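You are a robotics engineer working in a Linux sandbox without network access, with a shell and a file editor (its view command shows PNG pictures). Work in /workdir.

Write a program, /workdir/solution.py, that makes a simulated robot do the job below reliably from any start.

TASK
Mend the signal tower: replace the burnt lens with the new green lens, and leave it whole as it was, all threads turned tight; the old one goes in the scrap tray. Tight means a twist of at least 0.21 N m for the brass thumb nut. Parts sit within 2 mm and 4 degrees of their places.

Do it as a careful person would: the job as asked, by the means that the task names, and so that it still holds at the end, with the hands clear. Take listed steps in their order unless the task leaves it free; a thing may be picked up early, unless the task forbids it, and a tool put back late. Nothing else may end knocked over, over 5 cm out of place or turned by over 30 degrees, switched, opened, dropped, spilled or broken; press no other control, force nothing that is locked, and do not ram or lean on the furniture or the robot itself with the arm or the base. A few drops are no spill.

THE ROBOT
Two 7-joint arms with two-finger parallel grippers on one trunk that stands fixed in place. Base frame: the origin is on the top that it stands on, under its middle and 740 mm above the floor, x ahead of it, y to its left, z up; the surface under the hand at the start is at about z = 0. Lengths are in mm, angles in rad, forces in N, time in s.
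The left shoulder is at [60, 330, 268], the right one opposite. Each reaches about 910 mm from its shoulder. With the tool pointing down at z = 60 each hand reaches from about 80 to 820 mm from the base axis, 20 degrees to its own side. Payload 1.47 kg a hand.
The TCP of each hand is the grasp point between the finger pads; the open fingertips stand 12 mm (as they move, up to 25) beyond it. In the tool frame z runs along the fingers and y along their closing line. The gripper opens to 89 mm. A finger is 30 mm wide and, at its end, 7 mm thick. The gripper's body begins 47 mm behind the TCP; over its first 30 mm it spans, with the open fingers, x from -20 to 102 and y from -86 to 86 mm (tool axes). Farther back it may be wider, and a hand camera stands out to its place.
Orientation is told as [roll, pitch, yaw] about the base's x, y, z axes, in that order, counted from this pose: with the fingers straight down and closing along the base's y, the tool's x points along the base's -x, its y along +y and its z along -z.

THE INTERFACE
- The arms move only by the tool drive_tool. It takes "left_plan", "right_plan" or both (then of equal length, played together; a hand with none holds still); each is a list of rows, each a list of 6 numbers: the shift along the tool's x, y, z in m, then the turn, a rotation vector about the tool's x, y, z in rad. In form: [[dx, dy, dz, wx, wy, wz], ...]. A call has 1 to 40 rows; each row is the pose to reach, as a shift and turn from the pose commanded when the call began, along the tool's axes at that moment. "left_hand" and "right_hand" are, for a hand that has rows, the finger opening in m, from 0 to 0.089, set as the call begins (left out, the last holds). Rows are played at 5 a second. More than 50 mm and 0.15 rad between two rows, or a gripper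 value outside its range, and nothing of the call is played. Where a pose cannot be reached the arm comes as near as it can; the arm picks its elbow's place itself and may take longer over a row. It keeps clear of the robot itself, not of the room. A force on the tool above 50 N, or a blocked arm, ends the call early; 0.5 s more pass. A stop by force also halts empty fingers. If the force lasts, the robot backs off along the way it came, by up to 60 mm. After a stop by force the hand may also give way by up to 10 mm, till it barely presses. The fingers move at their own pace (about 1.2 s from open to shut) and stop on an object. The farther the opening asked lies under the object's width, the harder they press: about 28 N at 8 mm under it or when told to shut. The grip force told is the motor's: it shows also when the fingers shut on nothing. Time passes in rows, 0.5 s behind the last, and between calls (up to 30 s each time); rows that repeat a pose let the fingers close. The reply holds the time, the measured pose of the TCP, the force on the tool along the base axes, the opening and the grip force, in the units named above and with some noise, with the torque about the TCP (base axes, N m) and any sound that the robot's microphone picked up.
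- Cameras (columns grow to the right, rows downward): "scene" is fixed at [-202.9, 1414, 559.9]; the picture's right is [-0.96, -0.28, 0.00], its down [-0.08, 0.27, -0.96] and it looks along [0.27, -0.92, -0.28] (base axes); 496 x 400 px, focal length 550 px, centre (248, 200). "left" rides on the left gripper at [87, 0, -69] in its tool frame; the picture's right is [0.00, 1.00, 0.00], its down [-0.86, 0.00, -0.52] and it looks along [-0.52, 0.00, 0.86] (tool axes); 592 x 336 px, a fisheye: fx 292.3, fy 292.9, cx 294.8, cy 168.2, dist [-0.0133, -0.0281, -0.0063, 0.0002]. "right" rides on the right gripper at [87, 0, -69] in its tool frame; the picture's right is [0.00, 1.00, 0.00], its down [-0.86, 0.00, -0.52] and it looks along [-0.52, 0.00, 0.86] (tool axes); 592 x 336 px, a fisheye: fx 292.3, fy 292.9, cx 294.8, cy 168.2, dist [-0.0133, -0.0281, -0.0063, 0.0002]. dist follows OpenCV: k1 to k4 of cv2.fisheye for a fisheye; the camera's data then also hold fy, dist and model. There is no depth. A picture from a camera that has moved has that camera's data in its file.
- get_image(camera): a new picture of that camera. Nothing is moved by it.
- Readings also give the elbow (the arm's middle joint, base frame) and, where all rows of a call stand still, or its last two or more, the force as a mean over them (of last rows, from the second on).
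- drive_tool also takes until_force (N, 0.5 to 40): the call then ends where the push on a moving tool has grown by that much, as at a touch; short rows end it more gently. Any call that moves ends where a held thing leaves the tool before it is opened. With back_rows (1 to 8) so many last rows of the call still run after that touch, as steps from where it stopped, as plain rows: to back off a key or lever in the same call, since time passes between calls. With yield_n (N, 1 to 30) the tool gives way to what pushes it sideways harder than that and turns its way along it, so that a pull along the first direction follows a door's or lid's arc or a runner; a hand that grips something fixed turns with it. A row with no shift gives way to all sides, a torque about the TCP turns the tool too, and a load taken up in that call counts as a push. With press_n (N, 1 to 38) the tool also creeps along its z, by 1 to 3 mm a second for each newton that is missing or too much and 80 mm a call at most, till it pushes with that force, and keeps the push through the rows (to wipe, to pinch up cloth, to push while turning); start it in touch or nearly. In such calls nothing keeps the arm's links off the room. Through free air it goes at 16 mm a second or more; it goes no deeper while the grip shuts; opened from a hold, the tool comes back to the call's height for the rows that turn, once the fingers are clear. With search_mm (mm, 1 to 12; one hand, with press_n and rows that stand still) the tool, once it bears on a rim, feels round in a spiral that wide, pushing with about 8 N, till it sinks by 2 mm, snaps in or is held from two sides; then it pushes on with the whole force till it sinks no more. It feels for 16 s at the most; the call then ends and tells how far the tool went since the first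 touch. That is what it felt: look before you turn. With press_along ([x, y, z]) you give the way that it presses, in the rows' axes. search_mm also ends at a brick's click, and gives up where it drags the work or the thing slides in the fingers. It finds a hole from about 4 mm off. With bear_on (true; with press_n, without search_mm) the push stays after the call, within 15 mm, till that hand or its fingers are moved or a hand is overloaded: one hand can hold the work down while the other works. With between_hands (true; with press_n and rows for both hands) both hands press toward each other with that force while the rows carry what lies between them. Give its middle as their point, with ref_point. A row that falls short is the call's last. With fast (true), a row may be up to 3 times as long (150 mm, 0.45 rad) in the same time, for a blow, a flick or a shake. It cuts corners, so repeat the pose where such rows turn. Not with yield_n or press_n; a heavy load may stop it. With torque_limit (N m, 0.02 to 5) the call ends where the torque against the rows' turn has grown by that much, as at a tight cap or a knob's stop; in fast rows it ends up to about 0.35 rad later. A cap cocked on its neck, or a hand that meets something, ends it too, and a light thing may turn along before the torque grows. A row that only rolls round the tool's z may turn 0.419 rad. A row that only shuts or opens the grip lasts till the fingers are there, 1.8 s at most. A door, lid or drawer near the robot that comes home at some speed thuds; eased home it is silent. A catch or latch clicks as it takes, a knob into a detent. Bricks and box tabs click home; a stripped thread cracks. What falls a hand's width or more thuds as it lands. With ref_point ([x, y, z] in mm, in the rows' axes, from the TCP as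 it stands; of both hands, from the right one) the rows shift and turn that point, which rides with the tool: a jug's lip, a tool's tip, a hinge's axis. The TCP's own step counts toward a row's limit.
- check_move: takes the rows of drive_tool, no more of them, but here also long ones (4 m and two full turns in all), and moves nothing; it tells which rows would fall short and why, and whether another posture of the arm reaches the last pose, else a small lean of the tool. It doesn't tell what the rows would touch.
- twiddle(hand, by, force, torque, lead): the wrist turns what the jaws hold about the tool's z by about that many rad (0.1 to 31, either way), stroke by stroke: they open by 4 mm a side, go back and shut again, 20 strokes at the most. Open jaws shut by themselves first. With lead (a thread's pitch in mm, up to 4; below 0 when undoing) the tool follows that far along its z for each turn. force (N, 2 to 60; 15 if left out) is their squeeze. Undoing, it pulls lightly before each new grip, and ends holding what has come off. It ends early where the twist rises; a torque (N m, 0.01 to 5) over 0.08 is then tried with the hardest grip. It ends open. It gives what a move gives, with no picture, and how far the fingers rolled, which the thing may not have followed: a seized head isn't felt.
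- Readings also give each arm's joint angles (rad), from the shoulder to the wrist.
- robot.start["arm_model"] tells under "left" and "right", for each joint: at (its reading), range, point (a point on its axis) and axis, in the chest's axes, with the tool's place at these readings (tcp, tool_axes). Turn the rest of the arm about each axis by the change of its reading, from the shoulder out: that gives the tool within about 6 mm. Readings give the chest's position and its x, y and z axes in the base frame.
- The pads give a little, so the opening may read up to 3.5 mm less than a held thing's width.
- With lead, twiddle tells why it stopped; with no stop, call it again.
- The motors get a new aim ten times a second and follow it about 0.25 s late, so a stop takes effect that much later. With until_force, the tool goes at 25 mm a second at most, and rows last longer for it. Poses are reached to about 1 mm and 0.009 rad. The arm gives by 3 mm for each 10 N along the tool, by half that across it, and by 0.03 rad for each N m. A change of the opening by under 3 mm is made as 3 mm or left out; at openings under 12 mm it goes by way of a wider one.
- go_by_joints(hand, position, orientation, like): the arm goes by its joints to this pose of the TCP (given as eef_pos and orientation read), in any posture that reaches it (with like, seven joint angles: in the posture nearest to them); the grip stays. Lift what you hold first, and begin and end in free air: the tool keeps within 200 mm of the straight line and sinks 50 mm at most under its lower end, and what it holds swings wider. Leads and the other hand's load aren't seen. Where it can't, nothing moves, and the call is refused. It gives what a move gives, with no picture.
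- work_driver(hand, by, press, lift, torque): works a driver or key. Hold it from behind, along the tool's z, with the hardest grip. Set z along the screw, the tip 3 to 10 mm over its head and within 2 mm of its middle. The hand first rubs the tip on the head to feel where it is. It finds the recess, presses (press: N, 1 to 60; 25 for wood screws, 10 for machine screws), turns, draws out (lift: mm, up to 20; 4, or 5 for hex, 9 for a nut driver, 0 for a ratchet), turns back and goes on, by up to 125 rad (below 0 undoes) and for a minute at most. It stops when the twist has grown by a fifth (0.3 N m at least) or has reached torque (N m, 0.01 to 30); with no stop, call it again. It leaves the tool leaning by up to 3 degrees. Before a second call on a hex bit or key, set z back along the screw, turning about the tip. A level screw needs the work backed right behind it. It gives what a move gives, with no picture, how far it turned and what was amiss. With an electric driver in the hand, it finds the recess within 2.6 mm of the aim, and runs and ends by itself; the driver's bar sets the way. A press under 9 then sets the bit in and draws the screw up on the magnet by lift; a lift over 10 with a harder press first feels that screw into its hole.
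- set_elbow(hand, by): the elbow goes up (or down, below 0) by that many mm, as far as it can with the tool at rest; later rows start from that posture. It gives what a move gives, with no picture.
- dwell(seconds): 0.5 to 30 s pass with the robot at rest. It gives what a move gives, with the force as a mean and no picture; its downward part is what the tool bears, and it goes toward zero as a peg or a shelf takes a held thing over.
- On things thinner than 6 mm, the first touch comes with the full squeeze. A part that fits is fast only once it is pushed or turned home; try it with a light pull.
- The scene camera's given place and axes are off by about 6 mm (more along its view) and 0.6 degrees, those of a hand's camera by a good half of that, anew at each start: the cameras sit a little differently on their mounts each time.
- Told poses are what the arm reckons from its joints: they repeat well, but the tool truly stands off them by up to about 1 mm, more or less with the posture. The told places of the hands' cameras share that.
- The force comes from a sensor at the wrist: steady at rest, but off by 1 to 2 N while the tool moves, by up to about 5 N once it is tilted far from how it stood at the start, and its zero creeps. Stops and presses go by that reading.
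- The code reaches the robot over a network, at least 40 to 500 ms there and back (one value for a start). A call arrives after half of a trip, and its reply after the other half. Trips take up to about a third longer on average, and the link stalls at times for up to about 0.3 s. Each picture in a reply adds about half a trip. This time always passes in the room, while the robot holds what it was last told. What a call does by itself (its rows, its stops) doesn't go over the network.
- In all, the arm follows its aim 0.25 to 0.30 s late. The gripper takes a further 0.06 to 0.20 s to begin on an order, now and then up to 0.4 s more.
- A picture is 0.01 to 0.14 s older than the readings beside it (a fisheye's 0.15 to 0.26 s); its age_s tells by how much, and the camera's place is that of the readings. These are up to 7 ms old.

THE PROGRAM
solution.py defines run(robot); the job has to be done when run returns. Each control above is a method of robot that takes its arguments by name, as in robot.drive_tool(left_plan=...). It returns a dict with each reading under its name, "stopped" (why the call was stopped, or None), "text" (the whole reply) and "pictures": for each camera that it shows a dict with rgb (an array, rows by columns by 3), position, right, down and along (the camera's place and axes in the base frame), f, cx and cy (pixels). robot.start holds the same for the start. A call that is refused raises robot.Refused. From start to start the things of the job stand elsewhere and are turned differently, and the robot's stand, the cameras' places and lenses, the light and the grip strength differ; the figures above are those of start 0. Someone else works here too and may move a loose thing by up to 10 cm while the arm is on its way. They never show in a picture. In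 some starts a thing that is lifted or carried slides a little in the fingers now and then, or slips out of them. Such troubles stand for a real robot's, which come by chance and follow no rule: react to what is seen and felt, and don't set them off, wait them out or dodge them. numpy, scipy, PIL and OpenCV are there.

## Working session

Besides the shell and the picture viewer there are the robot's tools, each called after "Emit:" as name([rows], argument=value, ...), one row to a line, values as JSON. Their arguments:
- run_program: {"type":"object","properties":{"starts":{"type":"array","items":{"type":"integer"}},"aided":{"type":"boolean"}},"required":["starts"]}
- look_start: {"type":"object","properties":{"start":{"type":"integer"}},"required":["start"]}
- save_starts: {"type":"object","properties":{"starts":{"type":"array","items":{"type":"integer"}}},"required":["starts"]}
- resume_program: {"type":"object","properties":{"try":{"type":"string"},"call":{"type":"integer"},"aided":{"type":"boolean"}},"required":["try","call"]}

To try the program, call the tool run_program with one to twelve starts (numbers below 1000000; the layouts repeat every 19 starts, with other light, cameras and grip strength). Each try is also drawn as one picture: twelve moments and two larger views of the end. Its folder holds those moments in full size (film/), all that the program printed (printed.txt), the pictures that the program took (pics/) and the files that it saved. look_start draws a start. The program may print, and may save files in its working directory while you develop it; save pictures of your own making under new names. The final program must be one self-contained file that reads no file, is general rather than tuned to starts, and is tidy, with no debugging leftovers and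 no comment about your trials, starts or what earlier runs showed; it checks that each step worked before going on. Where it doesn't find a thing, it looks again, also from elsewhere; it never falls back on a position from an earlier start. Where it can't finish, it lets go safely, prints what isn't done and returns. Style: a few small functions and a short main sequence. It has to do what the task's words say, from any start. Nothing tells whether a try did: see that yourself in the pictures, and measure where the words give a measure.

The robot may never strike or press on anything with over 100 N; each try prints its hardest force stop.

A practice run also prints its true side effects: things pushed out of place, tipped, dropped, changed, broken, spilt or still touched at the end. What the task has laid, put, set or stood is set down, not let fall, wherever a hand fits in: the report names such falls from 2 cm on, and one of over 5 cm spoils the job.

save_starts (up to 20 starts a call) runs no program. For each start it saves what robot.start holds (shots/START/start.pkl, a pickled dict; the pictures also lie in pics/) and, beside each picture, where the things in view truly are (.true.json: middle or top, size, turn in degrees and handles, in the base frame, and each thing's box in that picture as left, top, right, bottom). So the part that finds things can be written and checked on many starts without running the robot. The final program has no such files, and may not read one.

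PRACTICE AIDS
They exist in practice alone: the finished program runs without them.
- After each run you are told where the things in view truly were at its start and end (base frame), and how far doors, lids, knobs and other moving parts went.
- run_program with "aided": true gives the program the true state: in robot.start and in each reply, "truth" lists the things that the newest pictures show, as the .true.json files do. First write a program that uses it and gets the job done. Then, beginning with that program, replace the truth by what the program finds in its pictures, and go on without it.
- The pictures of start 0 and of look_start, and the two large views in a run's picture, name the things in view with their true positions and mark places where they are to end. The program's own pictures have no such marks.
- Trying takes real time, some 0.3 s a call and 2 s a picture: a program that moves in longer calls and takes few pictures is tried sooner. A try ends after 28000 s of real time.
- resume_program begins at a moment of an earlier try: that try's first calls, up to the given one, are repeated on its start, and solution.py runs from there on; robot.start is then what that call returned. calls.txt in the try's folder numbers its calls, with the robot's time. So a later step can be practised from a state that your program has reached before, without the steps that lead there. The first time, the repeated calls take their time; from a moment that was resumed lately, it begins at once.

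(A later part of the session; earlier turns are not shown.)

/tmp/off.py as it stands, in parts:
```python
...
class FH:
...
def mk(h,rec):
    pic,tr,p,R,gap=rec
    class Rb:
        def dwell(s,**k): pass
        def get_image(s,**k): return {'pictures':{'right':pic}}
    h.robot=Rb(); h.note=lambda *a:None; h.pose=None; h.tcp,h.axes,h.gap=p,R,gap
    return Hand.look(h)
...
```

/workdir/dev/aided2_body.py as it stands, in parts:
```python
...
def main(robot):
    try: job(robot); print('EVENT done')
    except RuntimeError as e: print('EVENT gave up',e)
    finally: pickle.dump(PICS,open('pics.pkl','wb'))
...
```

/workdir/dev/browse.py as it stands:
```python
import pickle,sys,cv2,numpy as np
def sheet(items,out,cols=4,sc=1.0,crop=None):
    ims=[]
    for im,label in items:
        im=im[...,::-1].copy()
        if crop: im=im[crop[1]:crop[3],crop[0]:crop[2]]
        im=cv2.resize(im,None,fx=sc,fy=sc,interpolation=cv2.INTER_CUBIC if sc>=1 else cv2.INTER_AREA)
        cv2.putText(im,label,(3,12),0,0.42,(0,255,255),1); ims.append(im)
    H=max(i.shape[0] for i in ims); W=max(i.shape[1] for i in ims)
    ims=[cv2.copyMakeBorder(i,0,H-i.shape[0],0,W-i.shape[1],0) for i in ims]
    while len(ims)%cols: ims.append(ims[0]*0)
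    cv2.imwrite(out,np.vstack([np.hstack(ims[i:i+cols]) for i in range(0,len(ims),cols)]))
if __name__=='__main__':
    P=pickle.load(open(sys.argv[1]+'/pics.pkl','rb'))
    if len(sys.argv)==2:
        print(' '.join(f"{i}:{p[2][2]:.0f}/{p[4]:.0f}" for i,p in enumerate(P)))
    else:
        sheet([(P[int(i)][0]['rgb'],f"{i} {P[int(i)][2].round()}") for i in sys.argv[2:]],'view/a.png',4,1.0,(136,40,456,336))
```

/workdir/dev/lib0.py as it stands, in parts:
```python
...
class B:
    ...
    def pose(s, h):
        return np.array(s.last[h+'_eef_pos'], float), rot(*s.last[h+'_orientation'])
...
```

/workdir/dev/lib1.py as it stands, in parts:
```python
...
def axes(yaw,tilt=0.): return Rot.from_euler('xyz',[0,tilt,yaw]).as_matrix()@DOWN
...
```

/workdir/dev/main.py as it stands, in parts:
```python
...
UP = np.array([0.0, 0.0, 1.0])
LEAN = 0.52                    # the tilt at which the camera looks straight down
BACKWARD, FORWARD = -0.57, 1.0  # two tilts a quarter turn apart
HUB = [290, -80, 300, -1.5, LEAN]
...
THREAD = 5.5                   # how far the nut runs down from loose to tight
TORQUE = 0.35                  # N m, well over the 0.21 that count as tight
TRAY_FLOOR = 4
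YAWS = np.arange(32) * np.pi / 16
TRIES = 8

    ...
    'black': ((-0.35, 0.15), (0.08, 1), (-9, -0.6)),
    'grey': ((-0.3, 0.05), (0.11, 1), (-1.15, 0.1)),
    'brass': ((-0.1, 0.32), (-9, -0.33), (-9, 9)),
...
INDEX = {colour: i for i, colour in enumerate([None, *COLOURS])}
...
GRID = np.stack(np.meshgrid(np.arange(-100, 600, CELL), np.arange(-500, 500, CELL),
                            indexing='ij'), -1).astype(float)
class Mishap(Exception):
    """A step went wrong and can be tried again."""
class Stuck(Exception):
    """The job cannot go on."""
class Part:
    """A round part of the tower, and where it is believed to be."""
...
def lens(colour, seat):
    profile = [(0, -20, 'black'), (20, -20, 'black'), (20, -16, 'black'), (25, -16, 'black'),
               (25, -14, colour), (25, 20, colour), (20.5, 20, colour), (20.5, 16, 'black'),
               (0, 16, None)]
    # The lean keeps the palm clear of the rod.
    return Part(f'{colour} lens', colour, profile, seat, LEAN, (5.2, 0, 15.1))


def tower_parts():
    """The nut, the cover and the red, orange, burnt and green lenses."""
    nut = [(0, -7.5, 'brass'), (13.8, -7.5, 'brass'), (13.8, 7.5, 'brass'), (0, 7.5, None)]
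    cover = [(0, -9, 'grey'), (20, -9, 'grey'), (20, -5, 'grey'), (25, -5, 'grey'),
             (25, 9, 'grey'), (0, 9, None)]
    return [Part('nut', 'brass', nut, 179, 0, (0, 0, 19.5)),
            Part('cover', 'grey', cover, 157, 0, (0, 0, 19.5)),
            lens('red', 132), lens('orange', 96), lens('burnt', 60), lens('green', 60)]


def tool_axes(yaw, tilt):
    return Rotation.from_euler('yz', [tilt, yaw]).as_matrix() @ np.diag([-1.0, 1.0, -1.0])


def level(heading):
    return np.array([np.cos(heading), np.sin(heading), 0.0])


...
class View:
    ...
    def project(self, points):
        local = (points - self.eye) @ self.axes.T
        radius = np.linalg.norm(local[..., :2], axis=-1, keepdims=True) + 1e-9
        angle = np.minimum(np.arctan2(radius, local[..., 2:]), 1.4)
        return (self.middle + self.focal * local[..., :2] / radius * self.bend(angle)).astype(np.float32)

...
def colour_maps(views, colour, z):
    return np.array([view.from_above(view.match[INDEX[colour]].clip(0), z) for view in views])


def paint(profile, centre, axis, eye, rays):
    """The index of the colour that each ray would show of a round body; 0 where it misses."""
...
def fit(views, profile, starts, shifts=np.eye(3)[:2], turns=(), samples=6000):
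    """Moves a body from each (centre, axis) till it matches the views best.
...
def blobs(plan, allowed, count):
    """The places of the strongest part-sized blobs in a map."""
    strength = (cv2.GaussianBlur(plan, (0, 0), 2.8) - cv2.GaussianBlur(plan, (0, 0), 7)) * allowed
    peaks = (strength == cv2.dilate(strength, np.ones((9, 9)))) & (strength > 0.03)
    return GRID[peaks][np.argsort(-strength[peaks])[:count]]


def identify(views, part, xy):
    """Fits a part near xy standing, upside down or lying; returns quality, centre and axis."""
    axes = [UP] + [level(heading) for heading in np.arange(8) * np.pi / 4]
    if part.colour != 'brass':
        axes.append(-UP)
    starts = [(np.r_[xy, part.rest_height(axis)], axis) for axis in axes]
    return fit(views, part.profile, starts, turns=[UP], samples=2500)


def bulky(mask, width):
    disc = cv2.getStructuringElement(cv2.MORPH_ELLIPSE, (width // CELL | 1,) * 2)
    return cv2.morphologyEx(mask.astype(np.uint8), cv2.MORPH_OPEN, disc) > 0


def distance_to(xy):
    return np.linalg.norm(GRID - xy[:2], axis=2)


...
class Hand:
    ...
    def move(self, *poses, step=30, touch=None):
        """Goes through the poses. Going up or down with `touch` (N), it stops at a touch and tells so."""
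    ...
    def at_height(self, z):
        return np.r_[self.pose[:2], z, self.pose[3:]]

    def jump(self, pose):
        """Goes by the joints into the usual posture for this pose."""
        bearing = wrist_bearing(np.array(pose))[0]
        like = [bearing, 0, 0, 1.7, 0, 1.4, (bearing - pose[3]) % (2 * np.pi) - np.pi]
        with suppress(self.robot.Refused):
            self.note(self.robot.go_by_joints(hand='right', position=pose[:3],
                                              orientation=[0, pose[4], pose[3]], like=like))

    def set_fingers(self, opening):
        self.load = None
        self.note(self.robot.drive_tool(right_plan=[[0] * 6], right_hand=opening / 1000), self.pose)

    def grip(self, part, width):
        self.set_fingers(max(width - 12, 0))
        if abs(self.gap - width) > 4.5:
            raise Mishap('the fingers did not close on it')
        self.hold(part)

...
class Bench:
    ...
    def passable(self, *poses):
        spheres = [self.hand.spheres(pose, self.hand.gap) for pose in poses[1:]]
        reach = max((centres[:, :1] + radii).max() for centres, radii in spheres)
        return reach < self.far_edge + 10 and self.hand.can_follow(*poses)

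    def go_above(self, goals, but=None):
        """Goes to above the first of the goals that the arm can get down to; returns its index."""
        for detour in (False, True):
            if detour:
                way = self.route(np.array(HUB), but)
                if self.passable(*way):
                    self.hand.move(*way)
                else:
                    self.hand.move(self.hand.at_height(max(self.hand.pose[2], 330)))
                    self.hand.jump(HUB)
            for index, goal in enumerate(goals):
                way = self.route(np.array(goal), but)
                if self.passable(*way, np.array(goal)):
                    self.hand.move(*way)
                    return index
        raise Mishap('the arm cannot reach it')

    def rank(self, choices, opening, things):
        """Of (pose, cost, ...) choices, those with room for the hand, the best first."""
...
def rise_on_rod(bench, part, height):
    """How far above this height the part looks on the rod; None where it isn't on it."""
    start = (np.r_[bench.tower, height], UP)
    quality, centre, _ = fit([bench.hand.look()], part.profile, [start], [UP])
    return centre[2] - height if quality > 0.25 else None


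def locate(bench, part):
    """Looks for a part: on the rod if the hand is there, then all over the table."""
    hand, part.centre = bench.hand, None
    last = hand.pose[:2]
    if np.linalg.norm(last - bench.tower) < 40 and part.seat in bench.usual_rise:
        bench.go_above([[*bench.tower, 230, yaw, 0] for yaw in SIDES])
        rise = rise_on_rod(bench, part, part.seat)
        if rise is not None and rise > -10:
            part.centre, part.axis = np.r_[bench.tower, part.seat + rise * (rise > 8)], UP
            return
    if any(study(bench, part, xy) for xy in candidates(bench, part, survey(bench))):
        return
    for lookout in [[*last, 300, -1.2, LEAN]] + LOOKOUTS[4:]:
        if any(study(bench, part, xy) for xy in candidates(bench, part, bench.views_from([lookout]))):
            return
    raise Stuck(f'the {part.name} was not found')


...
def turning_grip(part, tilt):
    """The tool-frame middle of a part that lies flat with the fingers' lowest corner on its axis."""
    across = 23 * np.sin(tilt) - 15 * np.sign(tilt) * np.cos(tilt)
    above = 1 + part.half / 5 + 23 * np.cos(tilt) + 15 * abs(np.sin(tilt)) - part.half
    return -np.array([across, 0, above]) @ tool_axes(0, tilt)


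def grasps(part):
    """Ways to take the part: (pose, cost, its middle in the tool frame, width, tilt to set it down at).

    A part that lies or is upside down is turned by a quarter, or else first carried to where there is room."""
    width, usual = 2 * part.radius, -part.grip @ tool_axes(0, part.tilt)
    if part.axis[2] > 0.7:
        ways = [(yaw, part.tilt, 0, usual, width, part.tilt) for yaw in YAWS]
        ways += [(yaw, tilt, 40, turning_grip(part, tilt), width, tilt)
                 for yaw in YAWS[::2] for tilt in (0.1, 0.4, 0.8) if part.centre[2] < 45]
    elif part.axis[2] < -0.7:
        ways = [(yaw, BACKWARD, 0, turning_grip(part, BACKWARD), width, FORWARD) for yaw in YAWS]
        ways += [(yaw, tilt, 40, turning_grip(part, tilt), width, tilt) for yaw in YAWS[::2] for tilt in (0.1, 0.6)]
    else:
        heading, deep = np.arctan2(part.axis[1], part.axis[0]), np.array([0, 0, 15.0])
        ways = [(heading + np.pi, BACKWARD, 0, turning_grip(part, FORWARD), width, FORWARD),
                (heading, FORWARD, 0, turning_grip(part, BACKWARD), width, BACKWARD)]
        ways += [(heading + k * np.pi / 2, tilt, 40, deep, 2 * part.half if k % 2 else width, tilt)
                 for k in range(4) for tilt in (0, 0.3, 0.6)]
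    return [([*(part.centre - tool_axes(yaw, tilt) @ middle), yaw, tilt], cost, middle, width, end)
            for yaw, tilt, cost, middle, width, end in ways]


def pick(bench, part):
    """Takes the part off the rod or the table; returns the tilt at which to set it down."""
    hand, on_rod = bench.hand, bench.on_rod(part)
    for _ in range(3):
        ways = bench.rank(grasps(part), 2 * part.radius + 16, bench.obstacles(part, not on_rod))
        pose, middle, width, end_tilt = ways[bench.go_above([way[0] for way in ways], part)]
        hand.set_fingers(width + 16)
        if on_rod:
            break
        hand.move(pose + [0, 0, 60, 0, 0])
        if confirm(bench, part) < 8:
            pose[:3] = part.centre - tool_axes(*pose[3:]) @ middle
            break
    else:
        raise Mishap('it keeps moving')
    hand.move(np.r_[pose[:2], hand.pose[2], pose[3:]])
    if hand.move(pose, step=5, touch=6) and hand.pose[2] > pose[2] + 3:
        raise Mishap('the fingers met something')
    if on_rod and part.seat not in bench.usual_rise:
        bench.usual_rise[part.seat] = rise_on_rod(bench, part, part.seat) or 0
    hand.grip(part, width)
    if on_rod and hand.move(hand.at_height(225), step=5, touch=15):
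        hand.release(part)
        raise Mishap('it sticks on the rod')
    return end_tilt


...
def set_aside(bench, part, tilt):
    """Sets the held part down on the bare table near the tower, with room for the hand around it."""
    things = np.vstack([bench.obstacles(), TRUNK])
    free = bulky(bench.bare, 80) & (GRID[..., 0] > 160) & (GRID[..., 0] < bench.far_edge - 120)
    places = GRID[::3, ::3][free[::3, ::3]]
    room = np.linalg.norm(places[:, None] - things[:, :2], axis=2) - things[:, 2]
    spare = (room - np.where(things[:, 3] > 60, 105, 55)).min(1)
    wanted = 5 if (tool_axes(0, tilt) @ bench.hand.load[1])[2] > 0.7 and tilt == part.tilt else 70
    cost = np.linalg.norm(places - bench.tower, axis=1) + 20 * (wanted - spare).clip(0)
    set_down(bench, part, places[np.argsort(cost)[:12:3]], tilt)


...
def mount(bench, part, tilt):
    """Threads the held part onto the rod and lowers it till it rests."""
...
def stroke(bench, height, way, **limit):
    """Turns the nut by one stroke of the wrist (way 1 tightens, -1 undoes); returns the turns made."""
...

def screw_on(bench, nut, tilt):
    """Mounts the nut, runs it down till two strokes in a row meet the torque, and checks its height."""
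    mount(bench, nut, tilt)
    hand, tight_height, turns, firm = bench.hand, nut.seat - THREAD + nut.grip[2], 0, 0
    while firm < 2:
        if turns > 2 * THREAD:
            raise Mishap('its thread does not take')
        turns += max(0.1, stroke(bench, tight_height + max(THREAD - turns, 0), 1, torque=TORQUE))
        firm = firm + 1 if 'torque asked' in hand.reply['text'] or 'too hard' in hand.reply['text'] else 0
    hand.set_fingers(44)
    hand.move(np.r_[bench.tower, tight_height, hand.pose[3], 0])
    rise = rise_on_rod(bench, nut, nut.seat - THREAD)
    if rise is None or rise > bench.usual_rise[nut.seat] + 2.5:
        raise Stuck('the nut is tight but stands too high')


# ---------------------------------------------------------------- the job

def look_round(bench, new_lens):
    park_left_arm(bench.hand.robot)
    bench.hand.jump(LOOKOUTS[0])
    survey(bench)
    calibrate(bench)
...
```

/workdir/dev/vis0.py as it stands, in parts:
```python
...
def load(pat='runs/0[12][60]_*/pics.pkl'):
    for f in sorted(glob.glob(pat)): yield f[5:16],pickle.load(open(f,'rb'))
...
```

View /workdir/view/a.png

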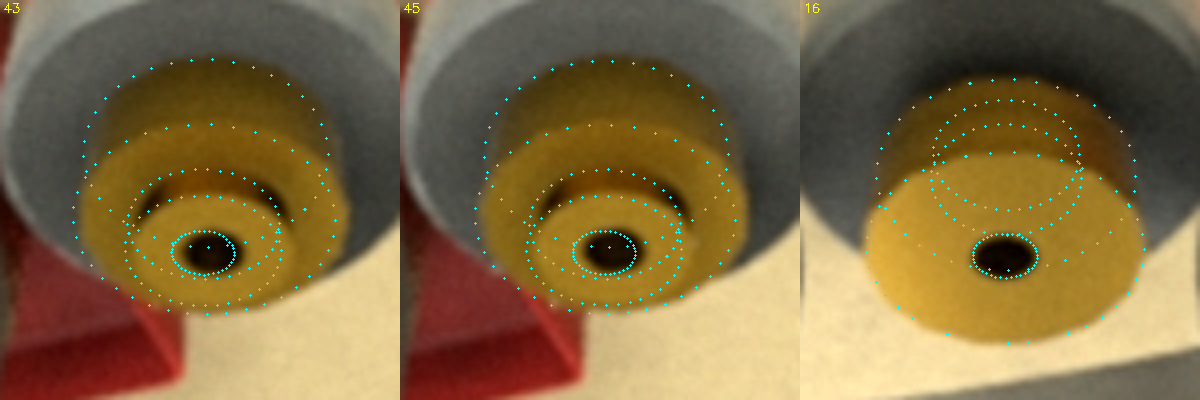

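```bash
cd /workdir; awk '/== pick burnt/,/== pick green/' runs/024_start90/log.txt | cut -c1-190 | grep -v " pic " | head -60
```

```text
== pick burnt lens
#185 CHECK 22 right hand would fall short: row 2, 3, 4, 5, 6, 7, 8, 9, 10, 11, 12, 13, 14, 15, 16, 17, 18, 19, 20, 21, 22 (row 2: joint 4 at its end (1 is at the shoulder); short by 7.0 mm a
#186 CHECK 21 right hand would fall short: row 2, 3, 4, 5, 6, 7, 8, 9, 10, 11, 12, 13, 14, 15, 16, 17, 18, 19, 20, 21 (row 2: joint 4 at its end (1 is at the shoulder); short by 7.0 mm and 0
#187 CHECK 22 right hand would fall short: row 2, 3, 4, 5, 6, 7, 8, 9, 10, 11, 12, 13, 14, 15, 16, 17, 18, 19, 20, 21, 22 (row 2: joint 4 at its end (1 is at the shoulder); short by 7.0 mm a
#188 CHECK 21 right hand would fall short: row 2, 3, 4, 5, 6, 7, 8, 9, 10, 11, 12, 13, 14, 15, 16, 17, 18, 19, 20, 21 (row 2: joint 4 at its end (1 is at the shoulder); short by 8.0 mm and 0
#189 CHECK 21 right hand would fall short: row 2, 3, 4, 5, 6, 7, 8, 9, 10, 11, 12, 13, 14, 15, 16, 17, 18, 19, 20, 21 (row 2: joint 4 at its end (1 is at the shoulder); short by 9.0 mm and 0
#190 CHECK 21 right hand would fall short: row 2, 3, 4, 5, 6, 7, 8, 9, 10, 11, 12, 13, 14, 15, 16, 17, 18, 19, 20, 21 (row 2: joint 4 at its end (1 is at the shoulder); short by 9.0 mm and 0
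#191 CHECK 22 right hand would fall short: row 2, 3, 4, 5, 6, 7, 8, 9, 10, 11, 12, 13, 14, 15, 16, 17, 18, 19, 20, 21, 22 (row 2: joint 4 at its end (1 is at the shoulder); short by 10.0 mm 
#192 CHECK 21 right hand would fall short: row 2, 3, 4, 5, 6, 7, 8, 9, 10, 11, 12, 13, 14, 15, 16, 17, 18, 19, 20, 21 (row 2: joint 4 at its end (1 is at the shoulder); short by 10.0 mm and 
#193 CHECK 21 right hand would fall short: row 2, 3, 4, 5, 6, 7, 8, 9, 10, 11, 12, 13, 14, 15, 16, 17, 18, 19, 20, 21 (row 2: joint 4 at its end (1 is at the shoulder); short by 10.0 mm and 
#194 CHECK 21 right hand would fall short: row 2, 3, 4, 5, 6, 7, 8, 9, 10, 11, 12, 13, 14, 15, 16, 17, 18, 19, 20, 21 (row 2: joint 4 at its end (1 is at the shoulder); short by 10.0 mm and 
#195 CHECK 22 right hand would fall short: row 2, 3, 4, 5, 6, 7, 8, 9, 10, 11, 12, 13, 14, 15, 16, 17, 18, 19, 20, 21, 22 (row 2: joint 4 at its end (1 is at the shoulder); short by 11.0 mm 
#196 CHECK 22 right hand would fall short: row 2, 3, 4, 5, 6, 7, 8, 9, 10, 11, 12, 13, 14, 15, 16, 17, 18, 19, 20, 21, 22 (row 2: joint 4 at its end (1 is at the shoulder); short by 8.0 mm a
#198 drive plan=17 | [191.1 197.4 219.5] [ 0.    0.53 -0.59] F [-0.2, -0.3, -0.7] gap 68.0 q [-1.4 -0.2  2.5  1.9  0.8  1.1 -1.8] t 601.1
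     | the right wrist leant on something, up to 5 N
#199 drive plan=1 hand=0.066 | [190.4 197.6 218.9] [ 0.    0.52 -0.59] F [-0.4, -0.4, -0.5] gap 64.8 q [-1.4 -0.2  2.5  1.9  0.8  1.1 -1.8] t 602.7
#200 drive plan=1 | [189.5 196.8 218.9] [ 0.    0.52 -0.59] F [-0.3, -0.3, -0.4] gap 64.8 q [-1.4 -0.2  2.5  1.9  0.7  1.1 -1.8] t 603.7
#201 drive plan=29 until_force=6 | [190.2 196.8  75.5] [ 0.    0.52 -0.59] F [-0.3, -0.3, -0.6] gap 64.8 q [-1.5 -0.5  2.6  2.   1.   0.9 -2.1] t 610.5
SEE rod burnt lens 2.0 was 99 q 0.49 [185.0, 200.0, 60.0]
#204 drive plan=1 hand=0.038 | [190.1 196.8  75.7] [ 0.    0.52 -0.59] F [-0.2, -0.4, -0.5] gap 50.0 q [-1.5 -0.5  2.6  2.   1.   0.9 -2.1] t 613.9
#205 drive plan=30 until_force=15 | [188.7 196.6 127.9] [ 0.    0.52 -0.59] F [-0.5, -0.4, -0.8] gap 38.0 q [-1.4 -0.4  2.5  2.   0.9  1.  -2. ] t 616.6
     | stopped in row 11 (right hand): the held thing left the tool; the commanded pose is now the measured one
EVENT pick burnt lens it slipped out of the fingers
#206 drive plan=1 hand=0.066 | [188.9 196.6 127.7] [ 0.    0.52 -0.59] F [-0.4, -0.2, -0.8] gap 66.0 q [-1.4 -0.4  2.5  2.   0.9  1.  -2. ] t 618.1
== locate burnt lens
#208 drive plan=10 | [184.8 198.8 230.2] [ 0.  0. -1.] F [-0.6, 0.0, -1.0] gap 66.0 q [-1.1 -0.3  2.4  1.7  0.2  1.2 -1. ] t 621.2
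SEE rod burnt lens -1.0 was 2.0 q 0.52 [185.0, 200.0, 60.0]
== pick burnt lens
#212 drive plan=8 | [186.7 195.1 217.4] [ 0.    0.52 -0.99] F [-0.4, -0.4, -0.6] gap 66.0 q [-1.2 -0.1  2.4  2.1  0.7  0.8 -1.4] t 626.6
#213 drive plan=1 hand=0.066 | [186.8 195.1 217.5] [ 0.    0.52 -0.99] F [-0.3, -0.4, -0.7] gap 66.0 q [-1.2 -0.1  2.4  2.1  0.7  0.8 -1.4] t 627.6
#214 drive plan=1 | [187.  195.1 217.4] [ 0.    0.52 -0.98] F [-0.4, -0.6, -0.6] gap 66.0 q [-1.2 -0.1  2.4  2.1  0.7  0.8 -1.4] t 628.6
#215 drive plan=29 until_force=6 | [187.7 195.2  75.5] [ 0.    0.52 -0.98] F [-0.4, -0.6, -0.6] gap 66.0 q [-1.3 -0.4  2.6  2.1  1.2  0.7 -1.9] t 635.2
#216 drive plan=1 hand=0.038 | [187.6 195.1  75.5] [ 0.    0.52 -0.98] F [-0.2, -0.5, 0.0] gap 50.0 q [-1.3 -0.4  2.6  2.1  1.2  0.7 -1.9] t 636.8
#217 drive plan=30 until_force=15 | [187.6 195.4 225. ] [ 0.    0.52 -0.98] F [-0.5, -0.7, -1.0] gap 50.0 q [-1.2 -0.1  2.3  2.1  0.7  0.8 -1.4] t 643.7
== scrap burnt lens
#219 drive plan=16 | [174.8  16.4 100.1] [-0.01  0.52  0.19] F [-0.5, 0.0, -0.9] gap 50.0 q [-1.3 -0.2  2.3  2.3  0.5  1.2 -2.6] t 648.0
#220 drive plan=1 | [175.1  16.8 100.1] [-0.    0.52  0.2 ] F [-0.2, 0.0, -0.8] gap 50.0 q [-1.3 -0.2  2.3  2.3  0.5  1.2 -2.7] t 649.0
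#221 drive plan=23 until_force=4 | [174.9  17.6  39.4] [0.   0.52 0.2 ] F [0.0, 0.0, 0.1] gap 50.0 q [-1.4 -0.4  2.4  2.3  0.7  1.1 -2.8] t 654.3
     | stopped in row 22 (right hand): TOUCH; the commanded pose now lies on the row's line, as far along as the tool got
#222 drive plan=1 hand=0.068 | [174.7  17.6  39.3] [0.   0.52 0.2 ] F [-0.3, 0.2, -0.4] gap 68.0 q [-1.4 -0.4  2.4  2.3  0.7  1.1 -2.8] t 655.7
#223 drive plan=3 | [174.2  16.5  99.8] [0.   0.52 0.19] F [-0.5, -0.1, -0.6] gap 68.0 q [-1.3 -0.2  2.3  2.3  0.5  1.2 -2.7] t 657.2
SEE confirm burnt lens [169.99  16.12  24.05] [0. 0. 1.] moved 0.8 q 0.59 err [-0.01 -0.88  0.05] tilt 0
== pick green lens
```

```bash
cd /workdir; awk '/== set_aside red/,/== pick burnt/' runs/024_start90/log.txt | cut -c1-170 | grep -v " pic " | grep -v "|  *stopped" | head -30; for s in 76 79 80 81 82 83 89 90 91 92 94; do echo "$s: checks $(grep -c CHECK runs/024_start$s/log.txt) jumps $(grep -c go_by runs/024_start$s/log.txt) searches $(grep -c search_mm runs/024_start$s/log.txt) $(grep 'SEE confirm' runs/024_start$s/log.txt | head -4 | sed -E 's/SEE confirm [a-z ]+\[ *([-0-9]+)[.0-9]* +([-0-9]+).*/(\1,\2)/' | tr '\n' ' ')"; done
```

```text
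== set_aside red lens
#159 drive plan=16 | [324.2  11.8  99.3] [0.   0.52 0.4 ] F [-0.2, 0.5, -1.1] gap 50.0 q [-1.7 -0.5  2.4  1.9  0.5  1.4 -3.1] t 541.1
#160 drive plan=1 | [323.9  11.4  95.5] [0.   0.52 0.4 ] F [-0.1, 0.5, -1.1] gap 50.0 q [-1.7 -0.5  2.4  1.9  0.5  1.4 -3.1] t 542.2
#161 drive plan=23 until_force=4 | [324.8  11.2  35.1] [0.   0.52 0.4 ] F [-0.4, 0.3, 0.3] gap 50.0 q [-1.8 -0.6  2.6  1.9  0.5  1.3 -3.1] t 547.5
#162 drive plan=1 hand=0.068 | [324.8  11.2  35.1] [0.   0.52 0.4 ] F [0.0, 0.5, -0.7] gap 68.0 q [-1.8 -0.6  2.6  1.9  0.5  1.3 -3.1] t 549.0
#163 drive plan=3 | [324.4  12.4  95.8] [-0.01  0.52  0.39] F [-0.4, 0.5, -0.5] gap 68.0 q [-1.8 -0.5  2.6  1.9  0.4  1.4 -3. ] t 550.4
SEE confirm red lens [320.38   8.89  20.25] [0. 0. 1.] moved 0.8 q 0.91 err [ 0.38 -0.11  0.25] tilt 0
== pick orange lens
#167 drive plan=16 | [188.7 196.3 218.4] [-0.    0.52 -0.99] F [-0.2, -0.1, -0.6] gap 68.0 q [-1.3 -0.1  2.5  2.1  0.7  0.8 -1.4] t 556.5
#168 drive plan=1 hand=0.066 | [188.4 196.3 218.3] [ 0.    0.52 -0.98] F [-0.2, -0.2, -0.6] gap 64.8 q [-1.3 -0.1  2.5  2.1  0.7  0.8 -1.4] t 558.1
#169 drive plan=1 | [188.7 195.1 218.4] [ 0.    0.52 -0.98] F [-0.2, -0.1, -0.6] gap 64.8 q [-1.3 -0.1  2.5  2.1  0.7  0.8 -1.4] t 559.1
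#170 drive plan=22 until_force=6 | [187.8 195.9 111. ] [ 0.    0.52 -0.98] F [-0.1, -0.2, -0.5] gap 64.8 q [-1.4 -0.3  2.6  2.2  1.   0.7 -1.7] t 564.4
SEE rod orange lens 2.6 was 99 q 0.45 [185.0, 200.0, 96.0]
#173 drive plan=1 hand=0.038 | [187.8 195.9 111.3] [ 0.    0.52 -0.98] F [0.0, -0.3, -0.2] gap 50.0 q [-1.4 -0.3  2.6  2.2  1.   0.7 -1.7] t 568.1
#174 drive plan=23 until_force=15 | [188.  195.1 224.4] [ 0.    0.52 -0.98] F [-0.3, -0.3, -1.1] gap 50.0 q [-1.3 -0.1  2.5  2.1  0.7  0.8 -1.4] t 573.6
== set_aside orange lens
#175 CHECK 21 right hand would fall short: row 19 (row 19: the arm would meet the other arm; short by 22.0 mm and 0.0 rad; another posture of the arm reaches the last pos
#176 CHECK 21 right hand would fall short: row 13, 14, 15, 16, 17, 18, 19, 20, 21 (row 13: the arm would meet the robot's body; short by 25.0 mm and 0.017 rad; another po
#178 drive plan=19 | [200.5 484.9  99.7] [-0.    0.52 -1.38] F [-0.3, -0.4, -1.1] gap 50.0 q [-1.7 -1.3  2.7  0.5  0.7  0.9 -0.6] t 579.7
#179 drive plan=1 | [201.5 485.9  95.8] [ 0.    0.52 -1.38] F [-0.3, -0.3, -0.9] gap 50.0 q [-1.7 -1.3  2.7  0.5  0.7  0.9 -0.6] t 581.0
#180 drive plan=23 until_force=4 | [200.8 484.3  34.7] [ 0.    0.52 -1.37] F [0.0, 0.5, 0.4] gap 50.0 q [-1.7 -1.4  2.9  0.5  0.6  0.8 -0.6] t 586.5
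#181 drive plan=1 hand=0.068 | [200.  485.2  34.7] [ 0.    0.52 -1.37] F [-0.4, -0.4, -0.6] gap 68.0 q [-1.7 -1.4  2.9  0.5  0.6  0.8 -0.6] t 588.1
#182 drive plan=3 | [201.6 485.3  93.8] [ 0.    0.52 -1.38] F [-0.2, -0.5, -0.4] gap 68.0 q [-1.7 -1.5  2.8  0.3  0.6  1.  -0.6] t 590.3
SEE confirm orange lens [200.04 488.65  20.  ] [0. 0. 1.] moved 0.6 q 0.9 err [ 0.04 -0.35 -0.  ] tilt 0
== pick burnt lens
76: checks 0 jumps 2 searches 0 (202,9) (290,54) (335,129) (381,54) 
79: checks 0 jumps 2 searches 5 (319,-50) (334,25) (395,-64) (394,-169) 
80: checks 0 jumps 2 searches 3 (321,113) (275,40) (394,144) (365,39) 
81: checks 17 jumps 2 searches 0 (288,39) (333,-35) (229,-214) (365,-124) 
82: checks 8 jumps 2 searches 3 (363,-3) (424,-65) (425,-169) (424,39) 
83: checks 11 jumps 2 searches 0 (275,53) (199,-79) (274,-35) (350,38) 
89: checks 0 jumps 2 searches 2 (305,181) (321,145) (305,26) (380,85) 
90: checks 75 jumps 2 searches 2 (276,83) (363,85) (320,8) (200,488) 
91: checks 0 jumps 2 searches 1 (276,127) (304,54) (365,130) (290,-34) 
92: checks 1 jumps 2 searches 0 (305,23) (334,99) (334,-50) (394,24) 
94: checks 8 jumps 2 searches 3 (245,67) (319,146) (320,55) (395,204) 
```

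```bash
cd /workdir; python3 - <<'EOF'
s=open('dev/main.py').read()
def rep(a,b,n=1):
    global s
    assert s.count(a)==n,(s.count(a),a)
    s=s.replace(a,b)
rep("""    # The lean keeps the palm clear of the rod.
    return Part(f'{colour} lens', colour, profile, seat, LEAN, (5.2, 0, 15.1))
""","""    # The lean and the offset keep the palm clear of the rod.
    return Part(f'{colour} lens', colour, profile, seat, LEAN, (10, 0, 15))


def stepped_disc(colour, collar, radius, half):
    \"\"\"The profile of a bored disc with a collar underneath.\"\"\"
    return [(0, -half, 'hole'), (3.2, -half, colour), (collar, -half, colour), (collar, 4 - half, colour),
            (radius, 4 - half, colour), (radius, half, colour), (3.2, half, 'hole'), (0, half, None)]
""")
a=s.index("    nut = [(0, -7.5"); b=s.index("            lens('red', 132)")
s=s[:a]+"""    return [Part('nut', 'brass', stepped_disc('brass', 8, 13.8, 7.5), 179, 0, (0, 0, 19.5)),
            Part('cover', 'grey', stepped_disc('grey', 20, 25, 9), 157, 0, (0, 0, 19.5)),
"""+s[b:]
rep("""    'grey': (""","""    'hole': ((-9, 9), (-9, 9), (-9, -1.0)),
    'grey': (""")
rep("""    axes = [UP] + [level(heading) for heading in np.arange(8) * np.pi / 4]
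    if part.colour != 'brass':
        axes.append(-UP)
""","""    axes = [UP, -UP] + [level(heading) for heading in np.arange(8) * np.pi / 4]
""")
rep("""TORQUE = 0.35                  # N m, well over the 0.21 that count as tight
""","""SNUG, FIRM = 0.23, 0.34        # N m: the twist that must be felt, and the one then tried for
""")
rep("TRIES = 8","TRIES = 14")
rep("""                if self.passable(*way):
                    self.hand.move(*way)
                else:
                    self.hand.move(self.hand.at_height(max(self.hand.pose[2], 330)))
                    self.hand.jump(HUB)
""","""                self.hand.move(*way if self.passable(*way) else [self.hand.at_height(max(self.hand.pose[2], 330))])
                self.hand.jump(HUB)
""")
rep("""    free = bulky(bench.bare, 80) & (GRID[..., 0] > 160) & (GRID[..., 0] < bench.far_edge - 120)
""","""    x, y = np.moveaxis(GRID, 2, 0)
    free = bulky(bench.bare, 80) & (x > 160) & (x < bench.far_edge - 120) & (y > -320) & (y < 200)
""")
rep("""        if rise is not None and rise > -10:
            part.centre, part.axis = np.r_[bench.tower, part.seat + rise * (rise > 8)], UP
            return
""","""        if rise is not None and rise > -15:
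            part.centre, part.axis = np.r_[bench.tower, part.seat + rise * (rise > 8)], UP
            if part.name == 'nut' and rise < -7:  # only a nut that is upside down sinks so far
                part.centre[2], part.axis = part.seat - THREAD, -UP
            return
""")
rep("""        ways = [(yaw, BACKWARD, 0, turning_grip(part, BACKWARD), width, FORWARD) for yaw in YAWS]
""","""        ways = [(yaw, BACKWARD, 0, turning_grip(part, BACKWARD), width, FORWARD) for yaw in YAWS]
""")
a=s.index("def grasps(part)"); b=s.index("def pick(")
s=s[:a]+'''def grasps(part, on_rod):
    """Ways to take the part: (pose, cost, its middle in the tool frame, width, tilt to set it down at).

    A part that lies or is upside down is turned by a quarter, or else first carried to where there is room."""
    width, usual = 2 * part.radius, -part.grip @ tool_axes(0, part.tilt)
    ways = [(yaw, part.tilt, 0, usual, width, part.tilt) for yaw in YAWS if on_rod or part.axis[2] > 0.7]
    if abs(part.axis[2]) < 0.7:
        heading, deep = np.arctan2(part.axis[1], part.axis[0]), np.array([0, 0, 15.0])
        ways += [(heading + np.pi, BACKWARD, 0, turning_grip(part, FORWARD), width, FORWARD),
                 (heading, FORWARD, 0, turning_grip(part, BACKWARD), width, BACKWARD)]
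        ways += [(heading + k * np.pi / 2, tilt, 40, deep, 2 * part.half if k % 2 else width, tilt)
                 for k in range(4) for tilt in (0, 0.3, 0.6)]
    elif not on_rod:
        ways += [(yaw, BACKWARD, 0, turning_grip(part, BACKWARD), width, FORWARD) for yaw in YAWS if part.axis[2] < 0]
        ways += [(yaw, tilt, 40, turning_grip(part, tilt), width, tilt) for yaw in YAWS[::2] for tilt in (0.1, 0.4, 0.8)]
    return [([*(part.centre - tool_axes(yaw, tilt) @ middle), yaw, tilt], cost, middle, width, end)
            for yaw, tilt, cost, middle, width, end in ways]


'''+s[b:]
rep("bench.rank(grasps(part),","bench.rank(grasps(part, on_rod),")
rep("""    rise = rise_on_rod(bench, part, part.seat)
    if not felt_seat and (rise is None or rise > bench.usual_rise[part.seat] + 2.5):
        raise Mishap('it does not sit on its seat')
""","""    rise = rise_on_rod(bench, part, part.seat)
    error = np.inf if rise is None else rise - bench.usual_rise[part.seat]
    if error < -7 or error > 2.5 and not felt_seat:
        raise Mishap('it does not sit on its seat')
""")
a=s.index("def screw_on("); b=s.index("# ---------------------------------------------------------------- the job")
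s=s[:a]+'''def screw_on(bench, nut, tilt):
    """Mounts the nut, runs it down till the wrist feels it tight, turns it firmer, and checks its height."""
    mount(bench, nut, tilt)
    hand, tight_height, turns, snug = bench.hand, nut.seat - THREAD + nut.grip[2], 0, False
    for _ in range(22):
        turns += stroke(bench, tight_height + max(THREAD - turns, 0), 1, torque=SNUG)
        snug = 'torque asked' in hand.reply['text']
        if snug and turns > THREAD - 1:
            break
    for _ in range(3):
        stroke(bench, tight_height, 1, torque=FIRM)
    hand.set_fingers(44)
    hand.move(np.r_[bench.tower, tight_height, hand.pose[3], 0])
    rise = rise_on_rod(bench, nut, nut.seat - THREAD)
    down = rise is not None and abs(rise - bench.usual_rise[nut.seat]) < 2.5
    if not (snug or down):
        raise Mishap('its thread does not take')
    if not (snug and down):
        raise Stuck('the nut stands too high' if snug else 'the fingers slip before the nut is tight')


'''+s[b:]
open('dev/main.py','w').write(s)
EOF
cat > /tmp/flip1.py <<'EOF'
import sys; sys.path.insert(0,'/tmp')
from off import *
def both(V,part,xy):
    out=[]
    for ax in (UP,-UP):
        out.append(fit(V,part.profile,[(np.r_[xy,part.half],ax)],samples=6000))
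    return [(round(float(q),3),(c[:2]-xy).round(1)) for q,c,a in out], identify(V,part,xy)[2]
parts=tower_parts()
for d,pi,name in (('runs/024_start89',0,'brass thumb nut'),('runs/021_start46',1,'grey tower cover'),('runs/024_start80',0,'brass thumb nut'),('runs/024_start80',1,'grey tower cover')):
    P=pickle.load(open(d+'/pics.pkl','rb')); h=FH()
    try: B=pickle.load(open(d+'/bench.pkl','rb')); h.camera_shift=B['shift']; h.table_tone=B['tone']
    except: mk(h,P[0])
    for i,r in enumerate(P):
        t=r[1].get(name)
        if t and t['centre'][2]<12 and np.linalg.norm(np.array(t['centre'])-r[2])<150 and np.linalg.norm((np.array(t['centre'])-r[2])[:2])<40:
            v=mk(h,r); u=v.project(np.array(t['centre'])+[0,0,parts[pi].half]).astype(int)
            print(d[5:],i,name[:5],t['tilt'],r[2][2],'dark %.2f'%(v.tone[u[1]-4:u[1]+5,u[0]-4:u[0]+5,2].min()-h.table_tone[2]),*both([v],parts[pi],np.array(t['centre'][:2])))
EOF
python3 /tmp/flip1.py
```

```text
024_start89 23 brass 180 87.0 dark -1.64 [(0.795, array([-1.2,  2.5])), (0.898, array([0.4, 1.8]))] [ 0.  0. -1.]
024_start80 17 brass 0 86.7 dark -2.18 [(0.963, array([-1.2, -0.2])), (0.959, array([-0.1, -1.9]))] [0. 0. 1.]
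024_start80 35 brass 0 86.6 dark -2.04 [(0.95, array([-1.2, -0.5])), (0.961, array([ 0., -2.]))] [0. 0. 1.]
024_start80 19 grey  0 88.5 dark -2.87 [(0.805, array([-1.4,  0.4])), (0.865, array([-0.2,  0.4]))] [ 0.  0. -1.]
024_start80 33 grey  0 88.3 dark -3.10 [(0.801, array([-1.4,  0.6])), (0.867, array([0.1, 0.5]))] [ 0.  0. -1.]
```

```bash
cd /workdir; cat > /tmp/flip2.py <<'EOF'
import sys; sys.path.insert(0,'/tmp')
from off import *
from browse import sheet
PAL=np.array([(0,0,0),(200,180,130),(40,40,90),(255,255,255),(150,160,190),(230,200,40),(120,80,30),(255,140,0),(255,0,0),(0,200,0)],np.uint8)
def crop(v,rgb,c,part,axis,sz=300):
    u=v.project(c).astype(int); k=int((part.radius+12)*300/np.linalg.norm(c-v.eye))
    sl=np.s_[max(0,u[1]-k):u[1]+k,u[0]-k:u[0]+k]
    lab=paint(part.profile,c,axis,v.eye,v.rays.reshape(-1,3)).reshape(v.clear.shape).astype(np.uint8)
    im=np.clip(cv2.resize(rgb[sl],(sz,sz),interpolation=cv2.INTER_CUBIC)*1.4,0,255).astype(np.uint8); l=cv2.resize(lab[sl],(sz,sz),interpolation=cv2.INTER_NEAREST)
    im[(l!=np.roll(l,1,0))|(l!=np.roll(l,1,1))]=(0,255,255)
    m=cv2.resize(((v.match[INDEX[part.colour]][sl]+1)*127).astype(np.uint8),(sz,sz),interpolation=cv2.INTER_NEAREST)
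    return im,np.dstack([m]*3)
if __name__=='__main__':
  parts=tower_parts(); it=[]
  for d,idx in (('runs/024_start80',[19]),('runs/024_start83',[19]),('runs/021_start46',[25,26,27,28])):
    P=pickle.load(open(d+'/pics.pkl','rb')); h=FH()
    try: B=pickle.load(open(d+'/bench.pkl','rb')); h.camera_shift=B['shift']; h.table_tone=B['tone']
    except: h.table_tone=None; mk(h,P[25])
    for i in idx:
        r=P[i]; t=r[1]['grey tower cover']; v=mk(h,r); print(t['centre'],t['tilt'],r[2])
        ax=UP if t['tilt']<90 else -UP
        q,c,a=fit([v],parts[1].profile,[(np.array(t['centre'],float),ax)])
        a,b=crop(v,r[0]['rgb'],c,parts[1],ax); it+=[(a,f"{d[-2:]}:{i} {t['tilt']} q{q:.2f}"),(b,'')]
  sheet(it,'view/a.png',4,1)
EOF
python3 /tmp/flip2.py
```

```text
[277.0, 40.0, 9.0] 0 [274.5  40.6  88.5]
[200.0, -79.0, 9.0] 0 [200.5 -80.6  89.8]Traceback (most recent call last):
  File "/tmp/flip2.py", line 20, in <module>
    r=P[i]; t=r[1]['grey tower cover']; v=mk(h,r); print(t['centre'],t['tilt'],r[2])
              ~~~~^^^^^^^^^^^^^^^^^^^^
KeyError: 'grey tower cover'
```

View /workdir/view/a.png

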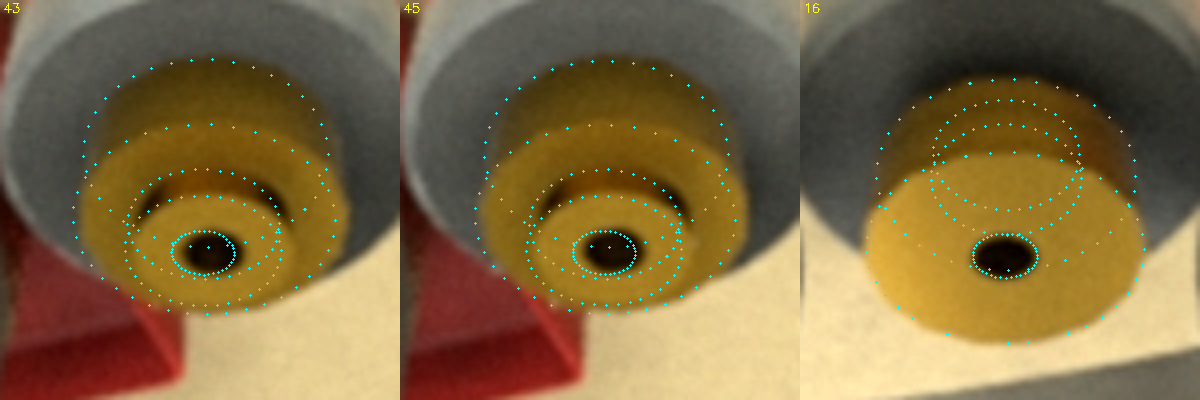

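```bash
cd /workdir; python3 -c "
import pickle
P=pickle.load(open('runs/021_start46/pics.pkl','rb')); print(P[25][1].keys())"; sed -i "s/t=r\[1\]\['grey tower cover'\]/t=next(x for k,x in r[1].items() if 'cover' in k)/" /tmp/flip2.py; python3 /tmp/flip2.py
```

```text
dict_keys([])
[277.0, 40.0, 9.0] 0 [274.5  40.6  88.5]
[200.0, -79.0, 9.0] 0 [200.5 -80.6  89.8]Traceback (most recent call last):
  File "/tmp/flip2.py", line 20, in <module>
    r=P[i]; t=next(x for k,x in r[1].items() if 'cover' in k); v=mk(h,r); print(t['centre'],t['tilt'],r[2])
              ~~~~^^^^^^^^^^^^^^^^^^^^^^^^^^^^^^^^^^^^^^^^^^^
StopIteration
```

View /workdir/view/a.png

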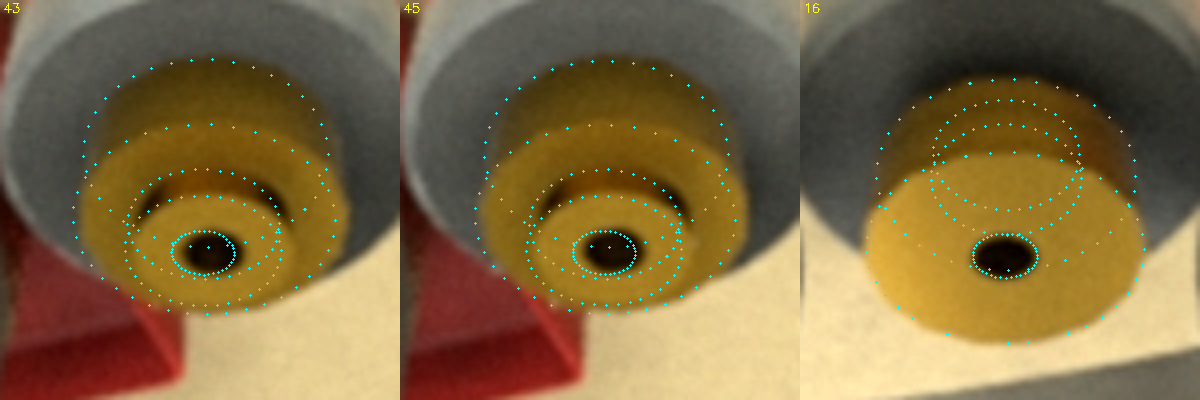

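```bash
cd /workdir; python3 - <<'EOF'
s=open('/tmp/flip2.py').read()
s=s.replace("t=next(x for k,x in r[1].items() if 'cover' in k); v=mk(h,r);","v=mk(h,r); t=r[1].get('grey tower cover') or dict(centre=[*blobs(colour_maps([v],'grey',9)[0],distance_to(r[2])<70,1)[0],9],tilt=180);")
s=s.replace("h.table_tone=None; mk(h,P[25])","h.table_tone=None; mk(h,P[25]); h.camera_shift=np.zeros(3)")
open('/tmp/flip2.py','w').write(s)
EOF
python3 /tmp/flip2.py && echo saved
```

```text
[277.0, 40.0, 9.0] 0 [274.5  40.6  88.5]
[200.0, -79.0, 9.0] 0 [200.5 -80.6  89.8]
[np.float64(315.0), np.float64(-30.0), 9] 180 [310. -32. 220.]
[np.float64(315.0), np.float64(-30.0), 9] 180 [310. -32.  95.]
[np.float64(315.0), np.float64(-30.0), 9] 180 [310. -32.  95.]
[np.float64(310.0), np.float64(-25.0), 9] 180 [310. -32.  95.]
saved
```

View /workdir/view/a.png

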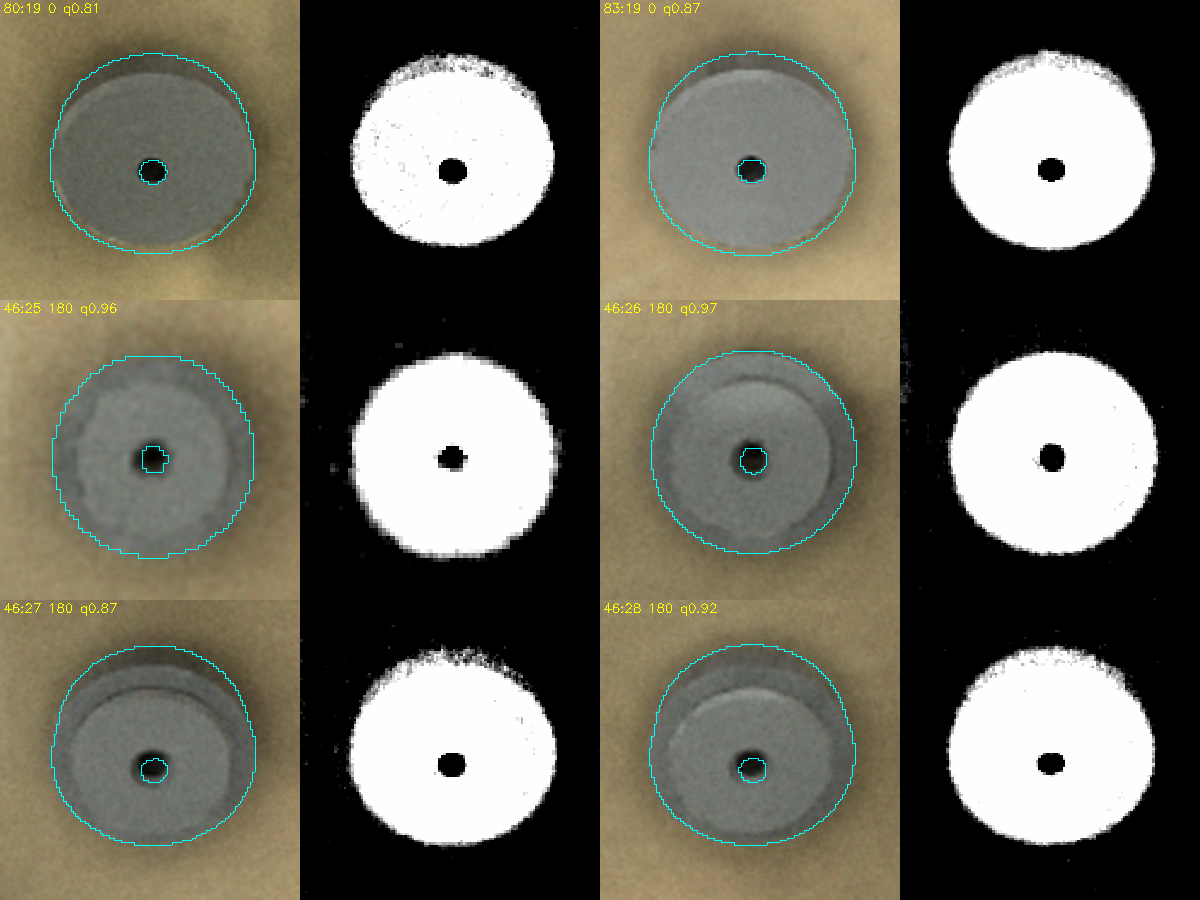

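```bash
cd /workdir; cat > /tmp/flip3.py <<'EOF'
import sys; sys.path.insert(0,'/tmp')
from off import *
def stat(v,part,centre,collar):
    face=[(7,part.half,part.colour),(3.2,part.half,'hole'),(0,part.half,None)]
    q,c,_=fit([v],face,[(centre,UP)])
    ang=np.arange(96)*np.pi/48
    rings=c+part.half*UP+np.linspace(collar-1.5,collar+1.5,5)[:,None,None]*np.c_[np.cos(ang),np.sin(ang),0*ang]
    b=cv2.remap(np.ascontiguousarray(v.tone[...,2]),v.project(rings),None,cv2.INTER_LINEAR).reshape(5,12,8).mean(2)
    r=np.sort(np.ptp(b,axis=0))
    return c,q,r.mean(),r[-3:].mean()
parts=tower_parts()
if __name__=='__main__':
  res={}
  for d in sorted(glob.glob('runs/024_*'))+['runs/021_start46']:
    try: P=pickle.load(open(d+'/pics.pkl','rb'))
    except: continue
    h=FH()
    if '024' in d: B=pickle.load(open(d+'/bench.pkl','rb')); h.camera_shift=B['shift']; h.table_tone=B['tone']
    else: h.camera_shift=np.zeros(3); h.table_tone=None; mk(h,P[25])
    for pi,name,collar in((0,'brass thumb nut',8),(1,'grey tower cover',20)):
      for i,r in enumerate(P):
        t=r[1].get(name)
        if '021' in d and pi==1 and i in(25,26,27,28): t=dict(centre=[313,-29,9],tilt=180)
        if t and t['centre'][2]<12 and np.linalg.norm(np.array(t['centre'])-r[2])<220 and np.linalg.norm((np.array(t['centre'])-r[2])[:2])<40:
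            v=mk(h,r); c0=np.r_[t['centre'][:2],parts[pi].half]
            c1=fit([v],parts[pi].profile,[(c0,UP)])[1]
            c,q,m,top=stat(v,parts[pi],c1,collar)
            res.setdefault((name,t['tilt']),[]).append((m,top,q,*(c-c0)[:2],r[2][2]))
  for k,v in res.items():
    v=np.array(v); print(k,len(v),'mean',np.sort(v[:,0]).round(2)[-8:],'top',np.sort(v[:,1]).round(2)[-8:],'qmin',v[:,2].min().round(2),'err',v[:,3:5].mean(0),v[:,3:5].std(0))
EOF
python3 /tmp/flip3.py
```

```text
('brass thumb nut', 0) 19 mean [0.02 0.02 0.02 0.02 0.02 0.03 0.04 0.04] top [0.03 0.03 0.03 0.04 0.04 0.04 0.06 0.07] qmin 0.61 err [ 0.09 -0.3 ] [0.85 0.59]
('grey tower cover', 0) 19 mean [0.01 0.02 0.02 0.02 0.02 0.02 0.02 0.02] top [0.02 0.02 0.03 0.03 0.03 0.03 0.03 0.03] qmin 0.93 err [-0.13 -0.14] [0.73 0.64]
('brass thumb nut', 180) 1 mean [0.22] top [0.39] qmin 0.69 err [-0.25  2.  ] [0. 0.]
('grey tower cover', 180) 4 mean [0.09 0.15 0.16 0.2 ] top [0.15 0.26 0.27 0.31] qmin 0.92 err [-1.03  0.56] [2.44 1.54]
```

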